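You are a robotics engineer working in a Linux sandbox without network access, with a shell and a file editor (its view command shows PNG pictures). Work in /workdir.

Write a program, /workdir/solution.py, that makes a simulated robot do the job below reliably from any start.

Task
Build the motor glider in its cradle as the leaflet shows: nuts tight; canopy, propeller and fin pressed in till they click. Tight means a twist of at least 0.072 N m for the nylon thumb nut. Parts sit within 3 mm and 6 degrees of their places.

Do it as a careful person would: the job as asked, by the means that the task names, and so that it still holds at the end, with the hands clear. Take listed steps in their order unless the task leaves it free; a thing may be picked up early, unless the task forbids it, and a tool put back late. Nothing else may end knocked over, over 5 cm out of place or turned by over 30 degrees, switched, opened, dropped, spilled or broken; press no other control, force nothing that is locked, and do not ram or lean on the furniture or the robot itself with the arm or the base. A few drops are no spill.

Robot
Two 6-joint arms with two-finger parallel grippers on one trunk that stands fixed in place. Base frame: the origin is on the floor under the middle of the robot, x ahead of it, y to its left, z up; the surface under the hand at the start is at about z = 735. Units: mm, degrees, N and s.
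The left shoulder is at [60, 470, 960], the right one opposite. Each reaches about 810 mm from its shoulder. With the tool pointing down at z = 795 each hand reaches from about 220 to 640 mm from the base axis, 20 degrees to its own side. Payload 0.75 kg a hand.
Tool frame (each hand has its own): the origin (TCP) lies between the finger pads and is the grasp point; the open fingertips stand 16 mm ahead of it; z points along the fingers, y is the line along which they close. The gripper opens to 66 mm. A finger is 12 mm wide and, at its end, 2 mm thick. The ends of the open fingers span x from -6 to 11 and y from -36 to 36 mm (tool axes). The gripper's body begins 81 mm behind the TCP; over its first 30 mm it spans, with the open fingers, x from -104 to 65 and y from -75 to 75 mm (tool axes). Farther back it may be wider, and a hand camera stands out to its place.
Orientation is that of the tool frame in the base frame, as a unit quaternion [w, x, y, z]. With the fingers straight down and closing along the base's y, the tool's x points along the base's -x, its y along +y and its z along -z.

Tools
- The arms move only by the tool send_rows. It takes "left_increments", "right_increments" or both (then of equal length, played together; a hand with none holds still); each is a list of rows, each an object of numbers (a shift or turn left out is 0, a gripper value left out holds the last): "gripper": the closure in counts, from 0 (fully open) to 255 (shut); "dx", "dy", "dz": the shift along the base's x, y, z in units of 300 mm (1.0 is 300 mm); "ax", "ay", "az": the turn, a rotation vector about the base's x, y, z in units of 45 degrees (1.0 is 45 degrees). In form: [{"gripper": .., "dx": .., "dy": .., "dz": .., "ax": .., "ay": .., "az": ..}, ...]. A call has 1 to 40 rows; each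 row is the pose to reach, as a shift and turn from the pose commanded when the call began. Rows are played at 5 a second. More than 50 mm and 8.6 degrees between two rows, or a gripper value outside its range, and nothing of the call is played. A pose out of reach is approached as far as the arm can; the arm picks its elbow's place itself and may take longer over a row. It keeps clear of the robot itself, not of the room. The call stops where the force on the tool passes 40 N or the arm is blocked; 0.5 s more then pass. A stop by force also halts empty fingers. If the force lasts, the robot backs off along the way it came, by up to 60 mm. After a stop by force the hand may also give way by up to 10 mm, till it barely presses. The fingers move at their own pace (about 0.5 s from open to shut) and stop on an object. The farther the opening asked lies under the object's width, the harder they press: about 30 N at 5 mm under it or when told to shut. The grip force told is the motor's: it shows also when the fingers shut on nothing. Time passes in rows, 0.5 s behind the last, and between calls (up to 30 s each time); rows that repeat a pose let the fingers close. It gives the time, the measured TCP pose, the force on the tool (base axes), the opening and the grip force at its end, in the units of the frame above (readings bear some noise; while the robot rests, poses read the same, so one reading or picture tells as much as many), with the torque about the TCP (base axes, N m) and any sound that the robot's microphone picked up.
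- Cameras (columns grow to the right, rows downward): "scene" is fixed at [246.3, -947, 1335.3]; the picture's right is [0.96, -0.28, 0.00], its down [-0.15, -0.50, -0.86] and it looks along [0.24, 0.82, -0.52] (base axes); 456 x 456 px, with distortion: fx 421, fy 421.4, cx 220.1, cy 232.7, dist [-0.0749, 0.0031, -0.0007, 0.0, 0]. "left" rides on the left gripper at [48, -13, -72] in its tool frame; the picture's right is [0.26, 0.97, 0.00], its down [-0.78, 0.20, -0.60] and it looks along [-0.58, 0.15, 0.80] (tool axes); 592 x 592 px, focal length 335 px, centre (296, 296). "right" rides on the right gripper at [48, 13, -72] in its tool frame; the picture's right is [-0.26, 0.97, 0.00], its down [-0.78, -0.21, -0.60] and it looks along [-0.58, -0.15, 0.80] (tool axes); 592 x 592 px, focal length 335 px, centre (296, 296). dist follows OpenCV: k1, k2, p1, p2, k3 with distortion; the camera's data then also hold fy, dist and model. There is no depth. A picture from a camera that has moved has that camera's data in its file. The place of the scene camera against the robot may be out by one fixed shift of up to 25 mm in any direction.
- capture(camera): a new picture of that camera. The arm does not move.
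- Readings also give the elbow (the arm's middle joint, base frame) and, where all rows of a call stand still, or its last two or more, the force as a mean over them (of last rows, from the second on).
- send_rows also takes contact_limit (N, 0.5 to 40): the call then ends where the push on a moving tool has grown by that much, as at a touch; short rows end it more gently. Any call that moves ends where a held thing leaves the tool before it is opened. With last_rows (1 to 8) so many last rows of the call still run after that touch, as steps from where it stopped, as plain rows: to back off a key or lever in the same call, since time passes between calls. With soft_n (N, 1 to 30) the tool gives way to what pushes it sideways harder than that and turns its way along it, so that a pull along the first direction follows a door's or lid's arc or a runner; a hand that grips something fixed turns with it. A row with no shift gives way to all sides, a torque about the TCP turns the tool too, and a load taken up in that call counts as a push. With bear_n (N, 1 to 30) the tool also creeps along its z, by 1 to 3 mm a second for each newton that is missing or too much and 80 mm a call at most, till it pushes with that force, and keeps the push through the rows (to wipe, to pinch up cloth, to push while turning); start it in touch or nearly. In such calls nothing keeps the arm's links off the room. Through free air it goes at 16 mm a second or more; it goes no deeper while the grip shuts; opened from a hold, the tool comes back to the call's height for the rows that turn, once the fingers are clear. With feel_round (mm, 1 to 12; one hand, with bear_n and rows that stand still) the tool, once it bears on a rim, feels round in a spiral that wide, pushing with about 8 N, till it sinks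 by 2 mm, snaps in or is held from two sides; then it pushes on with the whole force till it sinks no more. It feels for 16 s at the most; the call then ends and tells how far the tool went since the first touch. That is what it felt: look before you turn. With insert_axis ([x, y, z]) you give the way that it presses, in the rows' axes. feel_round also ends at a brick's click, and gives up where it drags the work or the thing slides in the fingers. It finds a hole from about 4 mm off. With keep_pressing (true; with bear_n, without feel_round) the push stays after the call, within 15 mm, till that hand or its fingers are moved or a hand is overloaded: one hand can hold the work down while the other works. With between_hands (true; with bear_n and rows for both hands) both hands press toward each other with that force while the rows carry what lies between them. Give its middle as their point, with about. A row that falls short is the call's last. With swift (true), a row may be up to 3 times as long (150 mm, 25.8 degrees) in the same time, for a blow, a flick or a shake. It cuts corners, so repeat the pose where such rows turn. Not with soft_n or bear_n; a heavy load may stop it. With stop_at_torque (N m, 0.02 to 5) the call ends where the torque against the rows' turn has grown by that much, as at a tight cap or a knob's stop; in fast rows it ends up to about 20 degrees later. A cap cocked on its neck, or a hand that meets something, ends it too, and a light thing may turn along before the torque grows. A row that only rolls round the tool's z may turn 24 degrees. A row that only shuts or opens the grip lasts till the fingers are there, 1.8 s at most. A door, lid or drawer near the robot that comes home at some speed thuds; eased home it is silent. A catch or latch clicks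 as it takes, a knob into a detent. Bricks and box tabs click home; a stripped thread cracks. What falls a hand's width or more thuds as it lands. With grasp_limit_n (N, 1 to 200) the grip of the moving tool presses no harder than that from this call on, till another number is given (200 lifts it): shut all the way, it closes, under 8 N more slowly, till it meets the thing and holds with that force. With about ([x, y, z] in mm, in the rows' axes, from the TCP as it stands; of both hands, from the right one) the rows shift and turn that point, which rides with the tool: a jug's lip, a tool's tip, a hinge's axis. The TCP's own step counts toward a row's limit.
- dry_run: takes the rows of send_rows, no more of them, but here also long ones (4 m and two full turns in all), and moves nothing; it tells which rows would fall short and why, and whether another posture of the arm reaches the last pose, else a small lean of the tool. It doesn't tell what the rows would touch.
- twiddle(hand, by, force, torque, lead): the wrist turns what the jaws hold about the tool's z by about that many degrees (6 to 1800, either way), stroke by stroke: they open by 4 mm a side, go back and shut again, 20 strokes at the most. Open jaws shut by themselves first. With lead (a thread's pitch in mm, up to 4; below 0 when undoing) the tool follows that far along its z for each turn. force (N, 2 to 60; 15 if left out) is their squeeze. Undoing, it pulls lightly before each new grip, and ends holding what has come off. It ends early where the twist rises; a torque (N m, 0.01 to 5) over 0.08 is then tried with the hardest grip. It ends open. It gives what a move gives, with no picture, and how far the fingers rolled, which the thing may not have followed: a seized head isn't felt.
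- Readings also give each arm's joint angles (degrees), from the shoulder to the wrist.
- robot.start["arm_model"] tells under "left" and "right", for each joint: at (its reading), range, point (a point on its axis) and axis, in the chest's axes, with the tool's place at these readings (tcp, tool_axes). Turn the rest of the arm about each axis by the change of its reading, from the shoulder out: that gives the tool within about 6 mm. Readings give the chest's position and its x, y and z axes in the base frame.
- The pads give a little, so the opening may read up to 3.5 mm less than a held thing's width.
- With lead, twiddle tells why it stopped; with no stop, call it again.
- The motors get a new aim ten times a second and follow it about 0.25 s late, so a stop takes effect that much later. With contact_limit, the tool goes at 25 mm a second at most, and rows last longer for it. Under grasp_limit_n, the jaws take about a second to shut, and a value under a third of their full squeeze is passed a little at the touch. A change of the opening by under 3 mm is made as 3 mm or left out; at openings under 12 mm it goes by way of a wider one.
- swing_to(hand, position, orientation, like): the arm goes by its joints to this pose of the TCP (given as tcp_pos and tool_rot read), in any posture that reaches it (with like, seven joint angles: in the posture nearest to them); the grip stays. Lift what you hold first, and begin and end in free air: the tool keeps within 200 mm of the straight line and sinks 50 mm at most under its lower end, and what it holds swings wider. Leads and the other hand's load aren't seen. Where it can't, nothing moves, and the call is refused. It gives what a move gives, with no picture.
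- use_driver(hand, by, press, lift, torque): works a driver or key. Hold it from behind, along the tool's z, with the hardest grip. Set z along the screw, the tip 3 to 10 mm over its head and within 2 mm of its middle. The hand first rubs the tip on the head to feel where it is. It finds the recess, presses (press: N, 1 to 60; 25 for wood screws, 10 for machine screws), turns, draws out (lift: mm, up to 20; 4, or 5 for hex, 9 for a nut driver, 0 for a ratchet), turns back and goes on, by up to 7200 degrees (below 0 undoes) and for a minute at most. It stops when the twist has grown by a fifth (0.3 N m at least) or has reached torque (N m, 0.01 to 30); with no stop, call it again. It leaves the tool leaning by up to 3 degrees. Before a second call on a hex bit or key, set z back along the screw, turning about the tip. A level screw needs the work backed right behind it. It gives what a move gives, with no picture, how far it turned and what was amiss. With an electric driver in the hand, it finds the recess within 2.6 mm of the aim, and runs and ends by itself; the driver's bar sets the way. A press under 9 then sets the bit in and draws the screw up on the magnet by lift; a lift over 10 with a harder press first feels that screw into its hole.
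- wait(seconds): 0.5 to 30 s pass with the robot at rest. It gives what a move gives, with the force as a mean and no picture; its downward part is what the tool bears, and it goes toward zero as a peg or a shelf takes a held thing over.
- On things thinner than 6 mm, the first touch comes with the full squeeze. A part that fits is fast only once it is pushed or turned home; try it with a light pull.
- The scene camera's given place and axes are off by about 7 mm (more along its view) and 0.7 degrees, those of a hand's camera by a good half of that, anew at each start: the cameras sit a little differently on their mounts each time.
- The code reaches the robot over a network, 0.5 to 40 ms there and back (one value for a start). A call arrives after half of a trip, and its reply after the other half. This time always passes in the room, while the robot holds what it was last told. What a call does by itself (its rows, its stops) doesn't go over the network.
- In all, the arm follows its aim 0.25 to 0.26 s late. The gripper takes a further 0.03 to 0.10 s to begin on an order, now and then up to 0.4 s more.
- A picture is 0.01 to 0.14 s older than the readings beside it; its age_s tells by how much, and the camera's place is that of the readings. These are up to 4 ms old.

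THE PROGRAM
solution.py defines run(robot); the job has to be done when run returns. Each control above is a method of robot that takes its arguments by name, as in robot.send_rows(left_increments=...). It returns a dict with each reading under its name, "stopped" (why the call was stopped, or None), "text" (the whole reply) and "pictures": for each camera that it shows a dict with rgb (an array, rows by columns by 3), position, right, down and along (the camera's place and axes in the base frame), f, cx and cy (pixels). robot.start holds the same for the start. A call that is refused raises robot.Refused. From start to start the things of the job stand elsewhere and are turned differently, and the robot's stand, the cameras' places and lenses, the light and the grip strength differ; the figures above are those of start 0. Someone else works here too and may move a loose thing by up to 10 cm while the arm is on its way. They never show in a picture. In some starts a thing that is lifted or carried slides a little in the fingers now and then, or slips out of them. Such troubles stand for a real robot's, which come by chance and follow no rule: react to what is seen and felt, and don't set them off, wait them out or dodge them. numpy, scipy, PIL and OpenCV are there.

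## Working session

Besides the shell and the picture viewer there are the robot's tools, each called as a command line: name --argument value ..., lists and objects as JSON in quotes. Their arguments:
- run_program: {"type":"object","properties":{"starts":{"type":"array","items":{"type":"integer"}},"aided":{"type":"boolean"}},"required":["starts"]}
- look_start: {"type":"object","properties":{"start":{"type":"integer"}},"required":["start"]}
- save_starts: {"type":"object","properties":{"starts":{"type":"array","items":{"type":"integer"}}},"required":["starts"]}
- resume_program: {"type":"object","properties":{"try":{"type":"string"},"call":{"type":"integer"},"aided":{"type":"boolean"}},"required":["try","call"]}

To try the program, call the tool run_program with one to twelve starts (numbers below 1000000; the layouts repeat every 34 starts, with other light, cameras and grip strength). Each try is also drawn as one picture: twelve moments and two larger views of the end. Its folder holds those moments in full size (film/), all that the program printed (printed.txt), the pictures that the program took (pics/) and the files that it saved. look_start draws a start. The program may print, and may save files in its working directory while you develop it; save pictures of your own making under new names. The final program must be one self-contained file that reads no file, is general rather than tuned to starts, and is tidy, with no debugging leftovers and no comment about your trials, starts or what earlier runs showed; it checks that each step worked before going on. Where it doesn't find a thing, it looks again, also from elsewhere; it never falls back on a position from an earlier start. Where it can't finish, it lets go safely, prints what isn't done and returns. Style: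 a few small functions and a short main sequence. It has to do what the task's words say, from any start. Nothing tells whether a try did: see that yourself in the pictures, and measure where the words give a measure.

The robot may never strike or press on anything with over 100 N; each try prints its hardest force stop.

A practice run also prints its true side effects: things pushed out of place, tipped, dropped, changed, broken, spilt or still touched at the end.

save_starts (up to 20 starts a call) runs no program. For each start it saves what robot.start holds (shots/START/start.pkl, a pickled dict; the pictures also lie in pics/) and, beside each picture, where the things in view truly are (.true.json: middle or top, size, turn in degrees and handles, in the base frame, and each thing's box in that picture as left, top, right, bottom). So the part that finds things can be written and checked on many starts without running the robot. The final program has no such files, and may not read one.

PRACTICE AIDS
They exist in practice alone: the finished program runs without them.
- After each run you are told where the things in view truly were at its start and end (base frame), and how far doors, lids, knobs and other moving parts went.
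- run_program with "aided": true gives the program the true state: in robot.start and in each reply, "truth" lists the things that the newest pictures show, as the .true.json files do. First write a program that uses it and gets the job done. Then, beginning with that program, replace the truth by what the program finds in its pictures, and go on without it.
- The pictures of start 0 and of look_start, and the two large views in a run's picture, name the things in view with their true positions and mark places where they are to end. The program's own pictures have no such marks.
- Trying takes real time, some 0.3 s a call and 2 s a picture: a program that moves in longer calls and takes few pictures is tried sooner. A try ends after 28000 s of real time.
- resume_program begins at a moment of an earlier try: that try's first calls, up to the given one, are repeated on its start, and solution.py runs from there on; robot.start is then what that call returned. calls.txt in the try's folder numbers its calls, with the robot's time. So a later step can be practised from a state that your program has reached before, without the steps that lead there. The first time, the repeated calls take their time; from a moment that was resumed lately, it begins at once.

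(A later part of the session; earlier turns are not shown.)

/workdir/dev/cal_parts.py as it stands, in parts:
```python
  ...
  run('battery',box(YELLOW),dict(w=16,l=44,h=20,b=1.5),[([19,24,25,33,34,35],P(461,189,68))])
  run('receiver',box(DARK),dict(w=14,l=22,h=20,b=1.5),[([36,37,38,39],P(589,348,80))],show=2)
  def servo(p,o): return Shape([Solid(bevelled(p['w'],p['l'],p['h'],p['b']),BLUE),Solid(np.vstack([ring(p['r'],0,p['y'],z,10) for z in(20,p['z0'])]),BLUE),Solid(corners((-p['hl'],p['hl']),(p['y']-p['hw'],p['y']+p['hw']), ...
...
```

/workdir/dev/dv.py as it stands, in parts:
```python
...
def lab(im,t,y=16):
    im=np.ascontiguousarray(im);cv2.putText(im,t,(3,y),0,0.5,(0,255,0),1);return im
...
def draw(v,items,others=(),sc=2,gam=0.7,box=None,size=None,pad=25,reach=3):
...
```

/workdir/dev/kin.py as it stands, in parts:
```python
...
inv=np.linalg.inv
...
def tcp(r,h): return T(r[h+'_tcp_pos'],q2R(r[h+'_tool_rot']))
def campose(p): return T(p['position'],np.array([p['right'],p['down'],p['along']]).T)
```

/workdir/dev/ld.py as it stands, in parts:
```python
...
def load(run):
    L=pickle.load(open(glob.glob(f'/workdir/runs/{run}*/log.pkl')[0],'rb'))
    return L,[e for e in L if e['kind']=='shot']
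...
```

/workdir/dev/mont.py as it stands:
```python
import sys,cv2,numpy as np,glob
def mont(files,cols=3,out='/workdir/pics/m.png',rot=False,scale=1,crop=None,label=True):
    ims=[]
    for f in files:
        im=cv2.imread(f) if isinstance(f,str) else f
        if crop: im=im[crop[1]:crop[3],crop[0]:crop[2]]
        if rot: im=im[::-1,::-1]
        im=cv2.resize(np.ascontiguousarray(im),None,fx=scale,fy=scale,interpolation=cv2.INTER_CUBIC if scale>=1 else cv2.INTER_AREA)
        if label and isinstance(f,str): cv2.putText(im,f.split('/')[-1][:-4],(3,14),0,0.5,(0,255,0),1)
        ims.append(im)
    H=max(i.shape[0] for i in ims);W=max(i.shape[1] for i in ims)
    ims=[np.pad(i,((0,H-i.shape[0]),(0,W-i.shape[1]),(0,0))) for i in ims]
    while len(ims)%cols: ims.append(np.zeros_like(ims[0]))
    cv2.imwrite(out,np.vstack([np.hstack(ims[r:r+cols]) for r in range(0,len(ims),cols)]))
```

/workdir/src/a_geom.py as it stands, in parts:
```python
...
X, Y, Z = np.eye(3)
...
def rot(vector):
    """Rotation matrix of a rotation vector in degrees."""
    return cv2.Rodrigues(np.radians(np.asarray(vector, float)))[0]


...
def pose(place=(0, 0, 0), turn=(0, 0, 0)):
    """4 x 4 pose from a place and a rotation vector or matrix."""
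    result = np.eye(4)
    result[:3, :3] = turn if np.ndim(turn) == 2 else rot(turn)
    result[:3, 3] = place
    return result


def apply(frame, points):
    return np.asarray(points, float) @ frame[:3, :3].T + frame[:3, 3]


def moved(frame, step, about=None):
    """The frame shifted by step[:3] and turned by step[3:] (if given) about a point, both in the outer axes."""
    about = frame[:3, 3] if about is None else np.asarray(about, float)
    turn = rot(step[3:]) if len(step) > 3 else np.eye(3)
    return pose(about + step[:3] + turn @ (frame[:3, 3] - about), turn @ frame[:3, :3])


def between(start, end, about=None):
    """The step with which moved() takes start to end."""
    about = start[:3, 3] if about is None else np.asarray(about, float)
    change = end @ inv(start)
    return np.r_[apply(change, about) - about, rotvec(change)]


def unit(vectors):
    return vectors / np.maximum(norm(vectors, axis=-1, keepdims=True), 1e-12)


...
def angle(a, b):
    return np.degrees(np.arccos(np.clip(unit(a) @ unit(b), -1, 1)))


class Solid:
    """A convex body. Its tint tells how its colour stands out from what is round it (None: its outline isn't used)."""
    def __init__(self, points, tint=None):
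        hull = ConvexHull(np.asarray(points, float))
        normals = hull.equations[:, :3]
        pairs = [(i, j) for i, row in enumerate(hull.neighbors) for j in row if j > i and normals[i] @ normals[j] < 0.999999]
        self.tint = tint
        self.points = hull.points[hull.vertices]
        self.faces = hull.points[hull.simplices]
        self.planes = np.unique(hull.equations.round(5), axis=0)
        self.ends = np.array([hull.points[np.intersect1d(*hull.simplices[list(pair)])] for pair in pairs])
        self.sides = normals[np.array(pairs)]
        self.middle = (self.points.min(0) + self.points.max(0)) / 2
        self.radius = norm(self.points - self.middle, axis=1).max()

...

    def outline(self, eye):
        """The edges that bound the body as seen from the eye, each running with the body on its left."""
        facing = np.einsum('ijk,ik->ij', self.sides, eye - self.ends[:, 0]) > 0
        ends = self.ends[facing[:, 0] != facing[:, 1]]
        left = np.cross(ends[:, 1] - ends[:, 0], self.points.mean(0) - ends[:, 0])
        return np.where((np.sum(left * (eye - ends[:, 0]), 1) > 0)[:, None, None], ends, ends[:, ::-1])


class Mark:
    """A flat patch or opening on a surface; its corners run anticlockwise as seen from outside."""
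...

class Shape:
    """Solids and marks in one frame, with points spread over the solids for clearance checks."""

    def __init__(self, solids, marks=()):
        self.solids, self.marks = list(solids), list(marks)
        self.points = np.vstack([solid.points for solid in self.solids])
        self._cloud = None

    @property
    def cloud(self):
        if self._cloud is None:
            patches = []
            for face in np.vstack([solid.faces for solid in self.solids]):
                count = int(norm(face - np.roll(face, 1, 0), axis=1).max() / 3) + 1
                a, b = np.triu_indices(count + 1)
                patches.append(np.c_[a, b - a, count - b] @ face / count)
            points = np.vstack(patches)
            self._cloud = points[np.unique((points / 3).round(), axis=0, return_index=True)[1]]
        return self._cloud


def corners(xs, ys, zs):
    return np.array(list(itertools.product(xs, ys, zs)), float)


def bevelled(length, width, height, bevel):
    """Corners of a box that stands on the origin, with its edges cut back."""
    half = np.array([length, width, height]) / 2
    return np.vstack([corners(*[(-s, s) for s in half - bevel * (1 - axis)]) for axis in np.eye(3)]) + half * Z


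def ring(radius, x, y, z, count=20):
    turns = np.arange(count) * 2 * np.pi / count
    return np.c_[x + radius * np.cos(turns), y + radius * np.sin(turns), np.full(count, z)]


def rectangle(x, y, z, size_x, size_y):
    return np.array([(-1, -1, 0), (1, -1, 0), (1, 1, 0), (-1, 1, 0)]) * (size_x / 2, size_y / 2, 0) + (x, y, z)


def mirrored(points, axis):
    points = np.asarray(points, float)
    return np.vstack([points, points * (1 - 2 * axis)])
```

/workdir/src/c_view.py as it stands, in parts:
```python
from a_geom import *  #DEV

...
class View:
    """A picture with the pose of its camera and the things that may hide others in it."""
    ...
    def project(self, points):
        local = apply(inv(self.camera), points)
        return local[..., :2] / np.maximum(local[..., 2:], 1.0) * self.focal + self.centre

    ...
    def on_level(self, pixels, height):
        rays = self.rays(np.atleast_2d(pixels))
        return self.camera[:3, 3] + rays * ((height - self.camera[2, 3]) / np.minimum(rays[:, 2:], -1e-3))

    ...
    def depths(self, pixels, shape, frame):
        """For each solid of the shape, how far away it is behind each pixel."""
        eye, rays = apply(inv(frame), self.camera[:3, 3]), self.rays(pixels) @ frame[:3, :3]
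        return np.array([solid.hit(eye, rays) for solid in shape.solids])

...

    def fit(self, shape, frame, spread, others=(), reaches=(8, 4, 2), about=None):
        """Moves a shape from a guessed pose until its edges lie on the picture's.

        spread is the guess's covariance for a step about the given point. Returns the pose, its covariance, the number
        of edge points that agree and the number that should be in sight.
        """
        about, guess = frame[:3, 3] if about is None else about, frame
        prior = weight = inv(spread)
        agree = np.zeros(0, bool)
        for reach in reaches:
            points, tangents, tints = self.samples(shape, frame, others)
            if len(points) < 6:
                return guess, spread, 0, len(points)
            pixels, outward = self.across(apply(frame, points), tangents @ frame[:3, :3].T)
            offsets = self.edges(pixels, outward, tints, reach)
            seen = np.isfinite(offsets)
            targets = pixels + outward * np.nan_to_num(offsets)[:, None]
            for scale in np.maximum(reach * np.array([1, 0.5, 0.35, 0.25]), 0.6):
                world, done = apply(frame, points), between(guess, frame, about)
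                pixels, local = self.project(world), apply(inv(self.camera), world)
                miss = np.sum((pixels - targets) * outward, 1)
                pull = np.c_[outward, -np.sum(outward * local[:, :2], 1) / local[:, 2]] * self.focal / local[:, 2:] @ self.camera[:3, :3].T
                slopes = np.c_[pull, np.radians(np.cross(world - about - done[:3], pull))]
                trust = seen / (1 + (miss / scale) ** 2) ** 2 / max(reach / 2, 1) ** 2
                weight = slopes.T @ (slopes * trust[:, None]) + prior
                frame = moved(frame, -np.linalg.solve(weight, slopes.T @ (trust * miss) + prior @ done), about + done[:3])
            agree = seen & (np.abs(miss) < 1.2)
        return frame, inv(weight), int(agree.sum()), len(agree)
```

```bash
cd /workdir/dev
cd /workdir/src; python - <<'E'
s=open('a_geom.py').read()
s=s.replace("""        self.planes = np.unique(hull.equations.round(5), axis=0)
""","""        walls = np.c_[np.r_[np.eye(3), -np.eye(3)], np.r_[-hull.max_bound, hull.min_bound]]
        self.planes = np.unique(np.r_[hull.equations, walls].round(5), axis=0)
""")
a=s.index("class Shape:");b=s.index("def corners(")
s=s[:a]+'''class Shape:
    """Solids and marks in one frame."""

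    def __init__(self, solids, marks=()):
        self.solids, self.marks = list(solids), list(marks)
        self.points = np.vstack([solid.points for solid in self.solids])
        self.low, self.high = self.points.min(0), self.points.max(0)
        self.middle = (self.low + self.high) / 2

    def cloud(self, spacing):
        """Points all over the solids' surfaces."""
        patches = [self.points]
        for face in np.vstack([solid.faces for solid in self.solids]):
            count = int(norm(face - np.roll(face, 1, 0), axis=1).max() / spacing) + 1
            a, b = np.triu_indices(count + 1)
            patches.append(np.c_[a, b - a, count - b] @ face / count)
        points = np.vstack(patches)
        return np.r_[self.points, points[np.unique((points / spacing).round(), axis=0, return_index=True)[1]]]

    def distance(self, points, slack):
        """The least room between the shape and points with a slack round each; more than 25 mm is told as 25."""
        near = np.all((points > self.low - 30) & (points < self.high + 30), 1)
        points, slack = points[near], slack[near]
        return min((solid.distance(points) - slack).min(initial=25.0) for solid in self.solids) if near.any() else 25.0


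def spread(*deviations):
    return np.diag(np.square(np.array(deviations, float)))


def turned(covariance, frame):
    """A covariance of steps along the frame's own axes, for steps along the outer ones."""
    axes = np.kron(np.eye(2), frame[:3, :3])
    return axes @ covariance @ axes.T


'''+s[b:]
s+='''

def lathe(profile, count):
    """Points of a body turned about y, from (y, radius) pairs."""
    return np.vstack([ring(radius, 0, 0, y, count) for y, radius in profile])[:, [0, 2, 1]]


def oval(y, half_width, low, high, roundness, turns):
    """A cross-section between a box (roundness 0) and an ellipse (1), at the given angles."""
    sides = np.c_[np.cos(np.radians(turns)), np.sin(np.radians(turns))].round(9)
    across, up = (np.sign(sides) * np.abs(sides) ** roundness).T
    return np.c_[half_width * across, np.full(len(up), y), (high + low + (high - low) * up) / 2]
'''
open('a_geom.py','w').write(s)
E
cat > b_model.py <<'E'
from a_geom import *  #DEV


# ---------------------------------------------------------------- the kit and the hand
# Each part is drawn as it sits in the finished glider: y toward the nose, z up.

DARK, WHITE, PALE = (-0.33, -0.33, -0.33), (0.8, 0.3, -0.1), (1.0, 0.0, -0.6)
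RED, YELLOW, BLUE, ORANGE = (1.0, -0.7, -0.5), (0.6, 0.4, -1.0), (-0.7, -0.5, 0.4), (1.0, -0.2, -0.8)
BOARD_HALF, BOARD_THICKNESS = np.array([195.0, 450.0]), 12.0
GRID = (np.array([-172.27, -123.05, -73.89, -24.84, 24.79, 73.93, 123.11, 172.23]),
        np.array([-422.16, -372.39, -322.61, -272.72, -223.09, -174.15, -124.38, -74.62, -24.89,
                  24.98, 74.73, 124.45, 174.16, 223.79, 272.82, 322.55, 372.27, 422.07]))
DECK, STUDS, STUD_TOP, WING_TOP = 64.0, (50.0, 6.0), 100.0, 89.0
PINCH = np.array([4.2, 0.0, 14.6])


def cylinder(radius, y, low, high, tint=None, count=10):
    return Solid(np.r_[ring(radius, 0, y, low, count), ring(radius, 0, y, high, count)], tint)


def fuselage_shape():
    stations = [(170, 22, 38), (-20, 22.1, 38), (-142.4, 11.1, 44), (-207, 9.1, 46)]
    sections = [np.r_[corners((-w, w), [y], (DECK, keel + 8)), corners((8 - w, w - 8), [y], [keel])] for y, w, keel in stations]
    turns = np.arange(0, 360, 22.5)
    nose = np.r_[oval(170, 21.1, 37, 71.3, 0.35, turns), oval(185, 20.2, 37.2, 72.7, 0.8, turns), oval(200, 13.5, 42.5, 69.5, 1, turns)]
    saddle = np.r_[corners((-22, 22), (76.6, -22), [DECK]), corners((-20, 20), (76.6, -5), [80])]
    solids = [Solid(np.r_[a, b]) for a, b in zip(sections, sections[1:])] + [Solid(nose, RED), Solid(saddle)]
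    solids += [cylinder(2, y, 80, STUD_TOP) for y in STUDS] + [cylinder(2, y, DECK, 68) for y in (-153, -199)]
    rear = [(side * w, y, DECK) for side in (-1, 1) for y, w, _ in stations[1:][::-side]]
    marks = [Mark(rectangle(0, 123.5, DECK, 44.1, 93), WHITE, (1, 2, 3)), Mark(rear, WHITE, range(5))]
    pockets = [(136, 17, 45), (96, 15, 23), (-39, 11.9, 22.9), (-71, 11.9, 22.9), (-176, 5.6, 26.8)]
    marks += [Mark(rectangle(0, y, DECK, width, length), DARK) for y, width, length in pockets]
    return Shape(solids, marks + [Mark(oval(200, 3.2, 52.8, 59.2, 1, -turns), (-1.0, 0.5, 0.5))])


def board_shape():
    """The board with the cradle and the stands of the propeller and the fin."""
    blocks = [((-195, 195), (-450, 450), (-BOARD_THICKNESS, 0)), ((-19, 49), (140, 160), (0, 56)), ((-19, 49), (-10, 10), (0, 56)),
              ((-5, 35), (-208, -188), (0, 54)), ((-5, 35), (-220, -208), (0, 62)), ((-15, 19), (369, 389), (0, 10)),
              ((89, 111), (-397, -373), (0, 10))]
    return Shape([Solid(corners(*block)) for block in blocks])


def canopy_shape():
    arches = [(46, 20.7, 10.4), (33.3, 21.5, 18.9), (5.7, 21.5, 25.3), (-25.4, 21.5, 24.3), (-46, 21.2, 18)]
    return Shape([Solid(np.vstack([oval(y, w, -h, h, 0.75, np.arange(0, 181, 15)) for y, w, h in arches]), DARK)])


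def propeller_shape():
    blade = np.array([(x, 6.1 + side * sweep + skin, side * chord) for x, sweep, chord in ((12, -1.9, 3.8), (29, -1.7, 5.6), (53, -0.25, 2.2))
                      for side in (-1, 1) for skin in (-0.5, 0.5)])
    spinner = lathe([(0, 13), (16.3, 13), (24, 10.7), (30.1, 6.1), (33, 1.5)], 16)
    return Shape([Solid(spinner, WHITE), Solid(lathe([(0, 2), (-9, 2), (-12, 0.8)], 8)), Solid(blade, DARK), Solid(blade * (-1, 1, -1), DARK)])


def tailplane_shape():
    outline = mirrored([(12, 30.1), (79.7, 8.1), (85.9, -2.1), (85.9, -23.9), (77.5, -29)], X[:2])
    marks = [Mark(rectangle(0, 0, 5, 5.6, 26.8), DARK), Mark(rectangle(0, -8, 5, 124.2, 34), (0.0, 0.6, 0.4), (1, 3))]
    return Shape([Solid([(x, y, z) for x, y in outline for z in (0, 5)], PALE)], marks + [Mark(ring(2.25, 0, y, 5, 10), DARK) for y in (-23, 23)])


def fin_shape():
    outline = [(29.7, 16), (-5.4, 77.9), (-12.1, 83.7), (-29.8, 83.7), (-36, 77.6), (-31.9, 16)]
    return Shape([Solid([(x, y, z) for y, z in outline for x in (-2.5, 2.5)], RED), Solid(corners((-2.5, 2.5), (-13, 13), (0, 16)), RED)])


def wing_shape():
    half = np.array([(16, 40.1, 2.2), (16, 33.8, 7.5), (16, 16.6, 9.5), (16, -38.2, 1.2), (16, 32.3, 0),
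                     (218.7, 32.8, 15.5), (218.7, 28.5, 19.7), (218.7, 16.7, 21), (218.7, -21, 14.8), (218.7, 27.4, 14.9),
                     (231, 27.2, 16.8), (231, 15.7, 18.4), (231, -11.1, 14.6)])
    marks = [Mark(ring(2.4, 0, y, 9, 10), DARK) for y in (-22, 22)] + [Mark([(-7, 30, 9), (7, 30, 9), (0, 38, 9)], RED)]
    return Shape([Solid(corners((-16, 16), (-38, 40), (0, 9)), PALE), Solid(half, PALE), Solid(half * (-1, 1, 1), PALE)], marks)


def servo_shape():
    return Shape([Solid(bevelled(11, 22, 20, 1.3), BLUE), cylinder(4.5, -5, 20, 24), Solid(corners((-9, 9), (-7.2, -2.8), (24.3, 25.7)), WHITE)])


def nut_shape():
    body = np.vstack([ring(radius, 0, 0, z) for radius, z in ((6.7, 0), (7.75, 1), (7.75, 11), (6.7, 12))])
    return Shape([Solid(body, ORANGE)], [Mark(ring(2.2, 0, 0, z, 10)[::way], (-1.0, 0.0, 0.3)) for z, way in ((12, 1), (0, -1))])


FINGER = (np.array([(-0.8, 0, 15), (-0.8, 1.6, 15), (9.2, 0, 14.3), (9.2, 1.6, 14.3),
                    (-19.1, 5, -36.9), (-19.1, 25.2, -36.9), (20, 5, -39.6), (20, 25.2, -39.6)]),
          np.r_[corners((-21, 19), (5, 26), [-33]), corners((-27, 25), (5, 27), (-41, -55)), corners((-22, 19), (6, 27), [-81])])
PALM = Shape([Solid(corners(*block)) for block in (((-24, 24), (-75, 75), (-115, -81)), ((24, 66), (-27, 27), (-95, -66)),
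                                                   ((-104, -24), (-30, 30), (-150, -88)), ((-32, 32), (-36, 36), (-230, -115)))])
FINGER_CLOUD, PALM_CLOUD = np.r_[Shape([Solid(FINGER[0])]).cloud(2.5), Shape([Solid(FINGER[1])]).cloud(6)], PALM.cloud(8)


def fingers(gap):
    return Shape([Solid((piece + gap / 2 * Y) * (1, side, 1), tint) for side in (-1, 1) for piece, tint in zip(FINGER, (DARK, None))])


def hand_cloud(gap):
    """Points over the hand in the tool's frame, and the room that each needs beyond the fingertips'."""
    points = np.r_[mirrored(FINGER_CLOUD + gap / 2 * Y, Y), PALM_CLOUD]
    return points, np.clip(-points[:, 2] / 12, 0, 6)
E
python - <<'E'
s=open('/workdir/src/c_view.py').read()
s=s.replace("from a_geom import *  #DEV","from b_model import *  #DEV")
s=s.replace("def fit(self, shape, frame, spread, others","def fit(self, shape, frame, doubt, others").replace("spread is the guess's","doubt is the guess's").replace("inv(spread)","inv(doubt)").replace("return guess, spread,","return guess, doubt,")
s+='''
    def board_mask(self):
        red, green, blue = np.moveaxis(cv2.GaussianBlur(self.rgb, (0, 0), 1.0) + 2, 2, 0)
        return (blue > 1.25 * red) & (blue < 3.4 * red) & (green > 1.1 * red) & (blue > 1.08 * green) & (blue < 1.85 * green) & (blue > 40)

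    def grid_lines(self):
        """Pixels on the middle of the board's thin pale lines, and the lines' directions there."""
        mask = cv2.erode(self.board_mask().astype('u1'), np.ones((9, 9), 'u1')) > 0
        if mask.sum() < 500:
            return np.zeros((0, 2)), np.zeros((0, 2))
        smooth = cv2.GaussianBlur(np.log(self.rgb[..., 0] + self.rgb[..., 1] + 10), (0, 0), 1.2)
        dx, dy = cv2.Sobel(smooth, -1, 1, 0) / 8, cv2.Sobel(smooth, -1, 0, 1) / 8
        xx, xy, yy = [cv2.GaussianBlur(cv2.Sobel(a, -1, i, 1 - i) / 8, (0, 0), 0.6) for a, i in ((dx, 1), (dx, 0), (dy, 0))]
        strength = np.hypot((xx - yy) / 2, xy)
        crest = np.maximum(strength - (xx + yy) / 2, 0) * mask
        cos2, sin2, total = [cv2.GaussianBlur(a * crest, (0, 0), 3) for a in ((yy - xx) / 2, -xy, strength)]
        nx, ny = np.cos(np.arctan2(sin2, cos2) / 2), np.sin(np.arctan2(sin2, cos2) / 2)
        bend = xx * nx * nx + 2 * xy * nx * ny + yy * ny * ny
        shift = -(dx * nx + dy * ny) / np.minimum(bend, -1e-6)
        on = mask & (bend < -3.5 * np.median(np.abs(bend[mask]))) & (np.abs(shift) < 0.55) & (np.hypot(cos2, sin2) > 0.7 * total)
        _, labels, boxes, _ = cv2.connectedComponentsWithStats(cv2.dilate(on.astype('u1'), np.ones((3, 3), 'u1')))
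        on &= (np.hypot(boxes[:, 2], boxes[:, 3]) > 14)[labels]
        return np.argwhere(on)[:, ::-1] + shift[on][:, None] * np.c_[nx[on], ny[on]], np.c_[-ny[on], nx[on]]

    def line_axes(self, pixels, directions):
        """For each bit of line: the plane through it and the camera, and the board axis that it runs along."""
        planes = unit(np.cross(self.rays(pixels), self.rays(pixels + directions)))
        return planes, (np.abs(planes[:, 1]) < np.abs(planes[:, 0])).astype(int)

    def search_grid(self, pixels, directions):
        """Corrects a camera pose that is far off: its turn, its height, its place between two lines, and which two."""
        for scale in (0.2, 0.15, 0.1, 0.06, 0.04, 0.03):
            planes, axes = self.line_axes(pixels, directions)
            miss, slopes = planes[np.arange(len(axes)), axes], np.cross(planes, np.eye(3)[axes])
            weighted = slopes.T / (1 + (miss / scale) ** 2) ** 2
            self.camera = moved(self.camera, np.r_[0, 0, 0, -np.degrees(np.linalg.solve(weighted @ slopes + np.eye(3), weighted @ miss))])
        rays, pitch = self.rays(pixels), np.array([np.diff(lines).mean() for lines in GRID])
        outward, heights = -rays[:, :2] / rays[:, 2:], self.camera[2, 3] + np.arange(-30, 31)
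        trust = (np.abs(miss) < 0.1) / (1 + np.sum(outward ** 2, 1))
        phases = np.array([-np.exp(2j * np.pi * (np.outer(heights, outward[:, i]) + self.camera[i, 3]) / pitch[i]) @ (trust * (axes != i)) for i in (0, 1)])
        best = np.abs(phases).sum(0).argmax()
        self.camera = moved(self.camera, np.r_[-np.angle(phases[:, best]) * pitch / 2 / np.pi, heights[best] - self.camera[2, 3]])
        sparse = np.argwhere(np.ones((self.size // 6,) * 2))[:, ::-1] * 6
        sparse = sparse[(self.rays(sparse)[:, 2] < -0.4) & (self.rgb[sparse[:, 1], sparse[:, 0]].max(1) > 60)]
        blue, spots = self.board_mask()[sparse[:, 1], sparse[:, 0]], self.on_level(sparse, 0)[:, :2]
        shifts = np.array(list(itertools.product(range(-5, 6), repeat=2))) * pitch
        scores = [np.all(np.abs(spots + shift) < BOARD_HALF, 1) @ np.where(blue, 1, -0.3) for shift in shifts]
        self.camera = moved(self.camera, np.r_[shifts[np.argmax(scores)], 0])

    def fit_grid(self, doubt):
        """Refines the camera's pose from the grid; returns the weight of that measurement, or None if there is none."""
        pixels, directions = self.grid_lines()
        steep = self.rays(pixels)[:, 2] < -0.3
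        pixels, directions, guess = pixels[steep], directions[steep], self.camera
        if len(pixels) < 100:
            return None
        if np.trace(doubt[:3, :3]) > 8 ** 2:
            self.search_grid(pixels, directions)
        planes, axes = self.line_axes(pixels, directions)
        straight = np.abs(planes[np.arange(len(axes)), axes]) < 0.12
        pixels, along = pixels[straight], np.eye(3)[axes[straight]]
        for scale in (8, 5, 3, 2, 1, 1, 0.6, 0.6):
            rays, spots = self.rays(pixels), self.on_level(pixels, 0)
            for i, lines in enumerate(GRID):
                spots[:, i] = np.where(along[:, i], spots[:, i], lines[np.abs(spots[:, i, None] - lines).argmin(1)])
            planes = np.cross(spots - self.camera[:3, 3], along)
            gain = self.focal / norm((planes @ self.camera[:3, :3])[:, :2], axis=1) / (rays @ self.camera[:3, 2])
            miss = gain * np.sum(planes * rays, 1)
            slopes = gain[:, None] * np.c_[np.cross(rays, along), np.radians(np.cross(rays, planes))]
            weighted = slopes.T / (1 + (miss / scale) ** 2) ** 2 / 4
            self.camera = moved(self.camera, -np.linalg.solve(weighted @ slopes + inv(doubt) / 4, weighted @ miss + inv(doubt) / 4 @ between(guess, self.camera)))
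        agree = np.abs(miss) < 1.2
        return weighted @ slopes + inv(doubt) / 4 if agree.sum() > 80 and agree.mean() > 0.6 else None
'''
open('/workdir/src/c_view.py','w').write(s)
E
cd /workdir/dev; sed -i 's/^DARK,WHITE,RED,YELLOW,BLUE,ORANGE=.*$//' dv.py; cat > t_grid.py <<'E'
from dv import *
import kin
ok=0
for k in range(34):
    st=pickle.load(open(f'../shots/{k}/start.pkl','rb'));b=[t['centre'] for t in json.load(open(f'../shots/{k}/pics/000_scene.true.json'))['things'] if 'board' in t['name']][0]
    for h in('left','right'):
        C=kin.campose(st['pictures'][h]);v=View(st['pictures'][h],pose((-520,0,-747))@C);t=time.time()
        W=v.fit_grid(spread(100,100,15,5,5,5));d=between(pose((-b[0],-b[1],-747))@C,v.camera)
        print(k,h[0],'None' if W is None else 'ok',len(v.grid_lines()[0]),d.round(0).astype(int),end=' | ' if h=='left' else '\n')
print(time.time()-t)
E
python t_grid.py
```

```text
0 l ok 1360 [ 4 -4  2  0  0  4] | 0 r None 394 [ 25 149  33 -27   5   0]
1 l ok 679 [-8 23 16 -2 -2  0] | 1 r ok 1188 [ 8 -3  1  0  3  3]
2 l ok 617 [-1 -5 -6  2 -2  0] | 2 r None 290 [ -8 -40  -2   1   1  -1]
3 l ok 244 [  36 -212   10   18    5   -3] | 3 r ok 531 [-3  3 -2  0 -3  1]
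4 l ok 607 [-9  4  1 -5  1  0] | 4 r None 596 [ 57 230 -58 -40   4 -19]
5 l ok 1045 [ 8 -5  7  3  0  3] | 5 r ok 440 [-1 -1  3  1  0  1]
6 l ok 895 [-8 -2 -5  2 -4 -3] | 6 r ok 1198 [-1  4  0  0  1 -1]
7 l ok 488 [ 5 -1 -3 -3 -1  2] | 7 r ok 987 [  7 -10   0  -1   1   4]
8 l ok 1227 [  5 -35 -36   6  -1   0] | 8 r ok 690 [ 20 259   4 -15   3  -7]
9 l ok 864 [ 3  6 -6  6  0 -4] | 9 r None 412 [ -2 174   7 -26   1   0]
10 l ok 508 [  -5 -250  -11   20   -3    2] | 10 r ok 583 [ 3 -7  9  0  2  0]
11 l ok 127 [-2  1 -7  0 -3  0] | 11 r ok 325 [-3 54  0  1  0  3]
12 l ok 1009 [-7 -6 -7  0 -4  2] | 12 r ok 379 [6 0 1 1 0 2]
13 l ok 873 [  24 -212  -18   17    1    4] | 13 r ok 375 [-43   6  14   1  -4  -1]
14 l ok 429 [   1 -139  -14   14    1    1] | 14 r ok 371 [-19 203  12 -10  -3   1]
15 l ok 525 [  16 -182   -7   15    2    7] | 15 r ok 285 [ 43 218  40 -15   9  -7]
16 l ok 522 [-8  3  2 -5  1  1] | 16 r ok 941 [-5 10 -5  0 -3  0]Traceback (most recent call last):
  File "/workdir/dev/t_grid.py", line 5, in <module>
    st=pickle.load(open(f'../shots/{k}/start.pkl','rb'));b=[t['centre'] for t in json.load(open(f'../shots/{k}/pics/000_scene.true.json'))['things'] if 'board' in t['name']][0]
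                                                           ~~~~~~~~~~~~~~~~~~~~~~~~~~~~~~~~~~~~~~~~~~~~~~~~~~~~~~~~~~~~~~~~~~~~~~~~~~~~~~~~~~~~~~~~~~~~~~~~~~~~~~~~~~~~~~~~~~^^^
IndexError: list index out of range
```

```bash
cd /workdir/src; python - <<'E'
s=open('c_view.py').read()
a=s.index("    def line_axes(");b=s.index("    def fit_grid(")
s=s[:a]+'''    def find_board(self, doubt, hand):
        """Corrects a camera pose that is far off by the outlines of the board and the big things on it.

        Returns the pose's covariance, or None where they don't fit.
        """
        sparse = np.argwhere(np.ones((self.size // 10,) * 2))[:, ::-1] * 10
        sparse = sparse[(self.rays(sparse)[:, 2] < -0.4) & (self.rgb[sparse[:, 1], sparse[:, 0]].max(1) > 60)]
        votes, spots = np.where(self.board_mask()[sparse[:, 1], sparse[:, 0]], 1, -0.5), self.on_level(sparse, 0)
        shifts, eye, tries = np.arange(-250, 251, 5), self.camera[:3, 3], []
        for turn in range(-12, 13, 4):
            turned_spots = (spots - eye) @ rot(turn * Z).T + eye
            on_x, on_y = [1.0 * (np.abs(turned_spots[:, i] + shifts[:, None]) < BOARD_HALF[i]) for i in (0, 1)]
            scores = on_x * votes @ on_y.T
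            i, j = np.unravel_index(scores.argmax(), scores.shape)
            tries.append((scores[i, j], np.array([shifts[i], shifts[j], 0, 0, 0, turn])))
        fits, step = [], max(tries, key=lambda entry: entry[0])[1]
        below = apply(inv(moved(self.camera, step)), np.r_[eye[:2] + step[:2], 0])
        for tilt in ((0, 0), (3, 3), (3, -3), (-3, 3), (-3, -3)):
            camera = moved(self.camera, step)
            camera = moved(camera, np.r_[0, 0, 0, tilt, 0], apply(camera, below))
            frame, sure, agree, expected = self.fit(LANDMARKS, self.camera @ inv(camera), doubt, [hand], (32, 20, 12, 6, 3, 2), eye)
            fits.append((agree, expected, frame, sure))
        agree, expected, frame, sure = max(fits, key=lambda entry: entry[0])
        self.camera = inv(frame) @ self.camera
        return 4 * sure + spread(1, 1, 1, 0.2, 0.2, 0.2) if agree > max(150, 0.55 * expected) else None

'''+s[b:]
s=s.replace('''        if np.trace(doubt[:3, :3]) > 8 ** 2:
            self.search_grid(pixels, directions)
        planes, axes = self.line_axes(pixels, directions)
''','''        planes = unit(np.cross(self.rays(pixels), self.rays(pixels + directions)))
        axes = (np.abs(planes[:, 1]) < np.abs(planes[:, 0])).astype(int)
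''')
open('c_view.py','w').write(s)
s=open('b_model.py').read()
s=s.replace('''FINGER = (np''','''FUSELAGE, WING = fuselage_shape(), wing_shape()
FUSELAGE_HOME, WING_HOME = pose((15, 0, 0)), pose((-114, 0, 12), (0, 0, 90))
LANDMARKS = Shape([Solid(apply(home, solid.points), solid.tint) for shape, home in ((FUSELAGE, FUSELAGE_HOME), (WING, WING_HOME)) for solid in shape.solids],
                  [Mark(rectangle(0, 0, 0, 384, 894), (-1.0, -0.1, 0.9))] + [mark.at(FUSELAGE_HOME) for mark in FUSELAGE.marks[:2]])
FINGER = (np''')
open('b_model.py','w').write(s)
s=open('a_geom.py').read()
s=s.replace('''        self.tint = tint
        self.normal =''','''        self.corners, self.tint, self.sides = corners, tint, sides
        self.normal =''').replace('''    def outline(self, eye):
        return self.ends[unit''','''    def at(self, frame):
        return Mark(apply(frame, self.corners), self.tint, self.sides)

    def outline(self, eye):
        return self.ends[unit''')
open('a_geom.py','w').write(s)
E
cd /workdir/dev; cat > t_grid.py <<'E'
from dv import *
import kin
ims=[]
for k in range(34):
    st=pickle.load(open(f'../shots/{k}/start.pkl','rb'));b=[t['centre'] for f in glob.glob(f'../shots/{k}/pics/*.true.json') for t in json.load(open(f))['things'] if 'board' in t['name']][0]
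    for h in('left','right'):
        C=kin.campose(st['pictures'][h]);B=pose((-520,0,-747));v=View(st['pictures'][h],B@C);t=time.time()
        D=v.find_board(spread(40,40,10,4,4,4),(fingers(60),B@kin.tcp(st,h)));C1=v.camera;t=time.time()-t
        W=v.fit_grid(D) if D is not None else None;d=between(pose((-b[0],-b[1],-747))@C,v.camera)
        print(k,h[0],'NOB' if D is None else 'nog' if W is None else 'ok',d.round(0).astype(int),np.abs(between(C1,v.camera)).reshape(2,3).max(1).round(1),end=' | ' if h=='left' else '\n')
        if D is None or np.abs(d).max()>20: ims.append(lab(draw(v,[(LANDMARKS,pose())],sc=.65),f'{k}{h}'))
print(t)
if ims: mont(ims[:12],cols=4)
E
python t_grid.py
```

```text
0 l ok [ 4 -4  1  0  0  4] [0.6 0.1] | 0 r ok [  7 -11   6   1   4   0] [1.1 0.1]
1 l ok [-2  4  0  1 -1  0] [0.7 0.1] | 1 r ok [ 8 -4  2  0  3  3] [1.3 0.2]
2 l ok [-2  0 -3  1 -2  0] [1.4 0.2] | 2 r nog [ 0 -2  6  3  2  0] [0.1 0.1]
3 l ok [-1 12  4  0  0 -5] [2.4 0.2] | 3 r ok [-4  3 -2  0 -3  1] [0.3 0. ]
4 l ok [-9  4  1 -5  2  0] [0.5 0. ] | 4 r ok [ 0 11  0  2  0 -3] [0.5 0.1]
5 l ok [ 6 -3  6  3  0  3] [3.3 0.6] | 5 r ok [-3  0  1  1  0  1] [1.1 0.1]
6 l ok [-8 -2 -4  3 -4 -3] [0.6 0.1] | 6 r ok [-1  4  0  0  1 -1] [1.4 0.2]
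7 l ok [-1 -6 -7 -3 -2  3] [1.4 0.1] | 7 r ok [  7 -10   0  -1   1   4] [0.7 0.1]
8 l ok [-9 -3  4 -1 -2 -2] [1.  0.1] | 8 r ok [-5  8  5  0 -1 -3] [0.5 0. ]
9 l ok [ 3  4 -6  6  0 -4] [2.3 0.3] | 9 r nog [ 8 -7  5  2  5 -2] [1.  0.1]
10 l ok [-10  -8   9  -1  -1   3] [0.3 0.2] | 10 r ok [ 1 -6  8  0  2  0] [0.6 0.1]
11 l ok [ 1  0 -5  0 -2  0] [0.9 0.1] | 11 r ok [-4  4  1  1  0  3] [0.7 0.2]
12 l ok [-5 -8 -5  0 -4  2] [1.8 0.2] | 12 r NOB [ 10 -19  -1   3   1   2] [0. 0.]
13 l ok [-7 -6  2  1 -3  1] [1.4 0.2] | 13 r nog [ 1 -1 13  1  2 -1] [0.2 0. ]
14 l ok [-11  -7  13   0  -1   0] [2.  0.1] | 14 r nog [-1 -6  7 -1  1 -1] [0.3 0. ]
15 l ok [-2  0  9  0  0  2] [1.1 0.1] | 15 r ok [-4  4  7  1  1 -4] [0.4 0. ]
16 l ok [-7  0  2 -5  1  1] [1.5 0.2] | 16 r ok [-4 10 -5  0 -3  0] [0.5 0.1]Traceback (most recent call last):
  File "/workdir/dev/t_grid.py", line 5, in <module>
    st=pickle.load(open(f'../shots/{k}/start.pkl','rb'));b=[t['centre'] for f in glob.glob(f'../shots/{k}/pics/*.true.json') for t in json.load(open(f))['things'] if 'board' in t['name']][0]
                                                           ~~~~~~~~~~~~~~~~~~~~~~~~~~~~~~~~~~~~~~~~~~~~~~~~~~~~~~~~~~~~~~~~~~~~~~~~~~~~~~~~~~~~~~~~~~~~~~~~~~~~~~~~~~~~~~~~~~~~~~~~~~~~~~~~^^^
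IndexError: list index out of range
```

```bash
cd /workdir/dev; cat > mkviews.py <<'E'
from dv import *
import kin
out=[]
for k in range(34):
    st=pickle.load(open(f'../shots/{k}/start.pkl','rb'));TT={}
    for f in glob.glob(f'../shots/{k}/pics/*.true.json'):
        for t in json.load(open(f))['things']: TT[t['name'],tuple(t['centre'])]=t
    TT=list(TT.values());b=np.array([t['centre'] for t in TT if 'fuselage' in t['name']][0])[:2]-(15,-4)
    for h in('left','right'):
        C=kin.campose(st['pictures'][h]);B=pose((-520,0,-747));v=View(st['pictures'][h],B@C);X0=inv(kin.tcp(st,h))@C
        D=v.find_board(spread(40,40,10,4,4,4),(fingers(60),B@kin.tcp(st,h)))
        W=v.fit_grid(D) if D is not None else None;d=between(pose((-b[0],-b[1],-747))@C,v.camera)
        if k>16: print(k,h[0],'NOB' if D is None else 'nog' if W is None else 'ok',d.round(0).astype(int),end=' | ' if h=='left' else '\n')
        if D is None: continue
        tool=v.camera@inv(X0);f=max((v.fit(fingers(66),tool@pose((dx,dy,0)),spread(4,4,4,.4,.4,.4),reaches=(14,8,4,2)) for dx,dy in itertools.product((-3,3),repeat=2)),key=lambda f:f[2])
        out.append(dict(k=k,h=h,pic=st['pictures'][h],C=v.camera,tool=f[0],truth=[(t['name'],pose((t['centre'][0]-b[0],t['centre'][1]-b[1],t['foot_top_z'][0]-747),(0,0,t['yaw']+90))) for t in TT]))
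pickle.dump(out,open('startviews.pkl','wb'))
E
python mkviews.py; cat > col.py <<'E'
from dv import *
O=pickle.load(open('startviews.pkl','rb'))
SH={'battery':Shape([Solid(bevelled(16,44,20,1.5))]),'receiver':Shape([Solid(bevelled(14,22,20,1.5))]),'servo':Shape([Solid(bevelled(11,22,20,1.5))]),'nut':nut_shape(),'canopy':canopy_shape()}
P={k:[] for k in list(SH)+['bg']};ref=[]
for o in O:
    v=View(o['pic'],o['C']);L=np.log(v.rgb+8);m=v.board_mask();px=np.argwhere(np.ones((148,148)))[:,::-1]*4;sp=v.on_level(px,0)
    on=np.all(np.abs(sp[:,:2])<BOARD_HALF,1)&m[px[:,1],px[:,0]];r=np.median(L[px[on,1],px[on,0]],0);ref.append(r);L=L-r
    free=np.all(np.abs(sp[:,:2]-(40,0))<(260,560),1)&(v.rays(px)[:,2]<-.4)&np.isinf(v.depths(px,fingers(60),o['tool']).min(0))
    for n,fr in o['truth']:
        for k in SH:
            if k in n:
                h=cv2.convexHull(v.project(apply(fr,SH[k].points)).astype('i4'));M=cv2.fillConvexPoly(np.zeros((592,592),'u1'),h,1)
                free&=cv2.dilate(M,np.ones((9,9),'u1'))[px[:,1],px[:,0]]==0
                q=np.argwhere(cv2.erode(M,np.ones((5,5),'u1')))[:,::-1]
                if len(q)<5: continue
                d=norm(fr[:3,3]-o['C'][:3,3]);ok=(v.depths(q,fingers(58),o['tool']).min(0)>d)&(v.depths(q,LANDMARKS,pose()).min(0)>d)
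                if ok.mean()>.9: P[k].append(L[q[ok,1],q[ok,0]][::max(1,len(q)//80)])
    free&=np.isinf(v.depths(px,LANDMARKS,pose()).min(0));P['bg'].append(L[px[free,1],px[free,0]][::3])
print(np.exp(np.percentile(ref,[0,50,100],axis=0))-8)
im=np.full((700,1500,3),255,'u1');col={'bg':(170,170,170),'battery':(0,200,200),'receiver':(0,0,0),'servo':(255,0,0),'nut':(0,80,255),'canopy':(200,0,200)}
for k in col:
    A=np.vstack(P[k]);a,b,l=A[:,0]-A[:,1],A[:,2]-A[:,1],A[:,1]
    print(k,len(P[k]),'r-g',np.percentile(a,[5,50,95]),'b-g',np.percentile(b,[5,50,95]),'g',np.percentile(l,[5,50,95]))
    for x,y in(((a+.7)*300,(1-b)*230),(750+(b+2)*250,(1-l)*200)): im[np.clip(y,0,699).astype(int),np.clip(x,0,1499).astype(int)]=col[k]
for t in np.arange(-3,3,.5):
    for x in((t+.7)*300,750+(t+2)*250):
        pass
    if -.7<t<1.8: cv2.putText(im,'%.1f'%t,(int((t+.7)*300),695),0,.4,(0,120,0));im[::5,int((t+.7)*300)]=0
    if -2<=t<1: cv2.putText(im,'%.1f'%t,(int(750+(t+2)*250),695),0,.4,(0,120,0));im[::5,int(750+(t+2)*250)]=0
    if -2<=t<1: cv2.putText(im,'%.1f'%t,(0,int((1-t)*230)),0,.4,(0,120,0));im[int((1-t)*230),:750:5]=0
    if -2.4<=t<1: cv2.putText(im,'%.1f'%t,(750,int((1-t)*200)),0,.4,(0,120,0));im[int((1-t)*200),750::5]=0
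cv2.imwrite('../pics/m.png',im)
E
python col.py
```

```text
17 l ok [-9 -8  7 -1  0  5] | 17 r NOB [ 11 -14  -1   3   0  -1]
18 l ok [ 3 11  8  0  2 -3] | 18 r nog [ 2 -4  5  1  3 -2]Traceback (most recent call last):
  File "/workdir/dev/mkviews.py", line 8, in <module>
    TT=list(TT.values());b=np.array([t['centre'] for t in TT if 'fuselage' in t['name']][0])[:2]-(15,-4)
                                    ~~~~~~~~~~~~~~~~~~~~~~~~~~~~~~~~~~~~~~~~~~~~~~~~~~~~^^^
IndexError: list index out of range
Traceback (most recent call last):
  File "/workdir/dev/col.py", line 2, in <module>
    O=pickle.load(open('startviews.pkl','rb'))
                  ~~~~^^^^^^^^^^^^^^^^^^^^^^^
FileNotFoundError: [Errno 2] No such file or directory: 'startviews.pkl'
```

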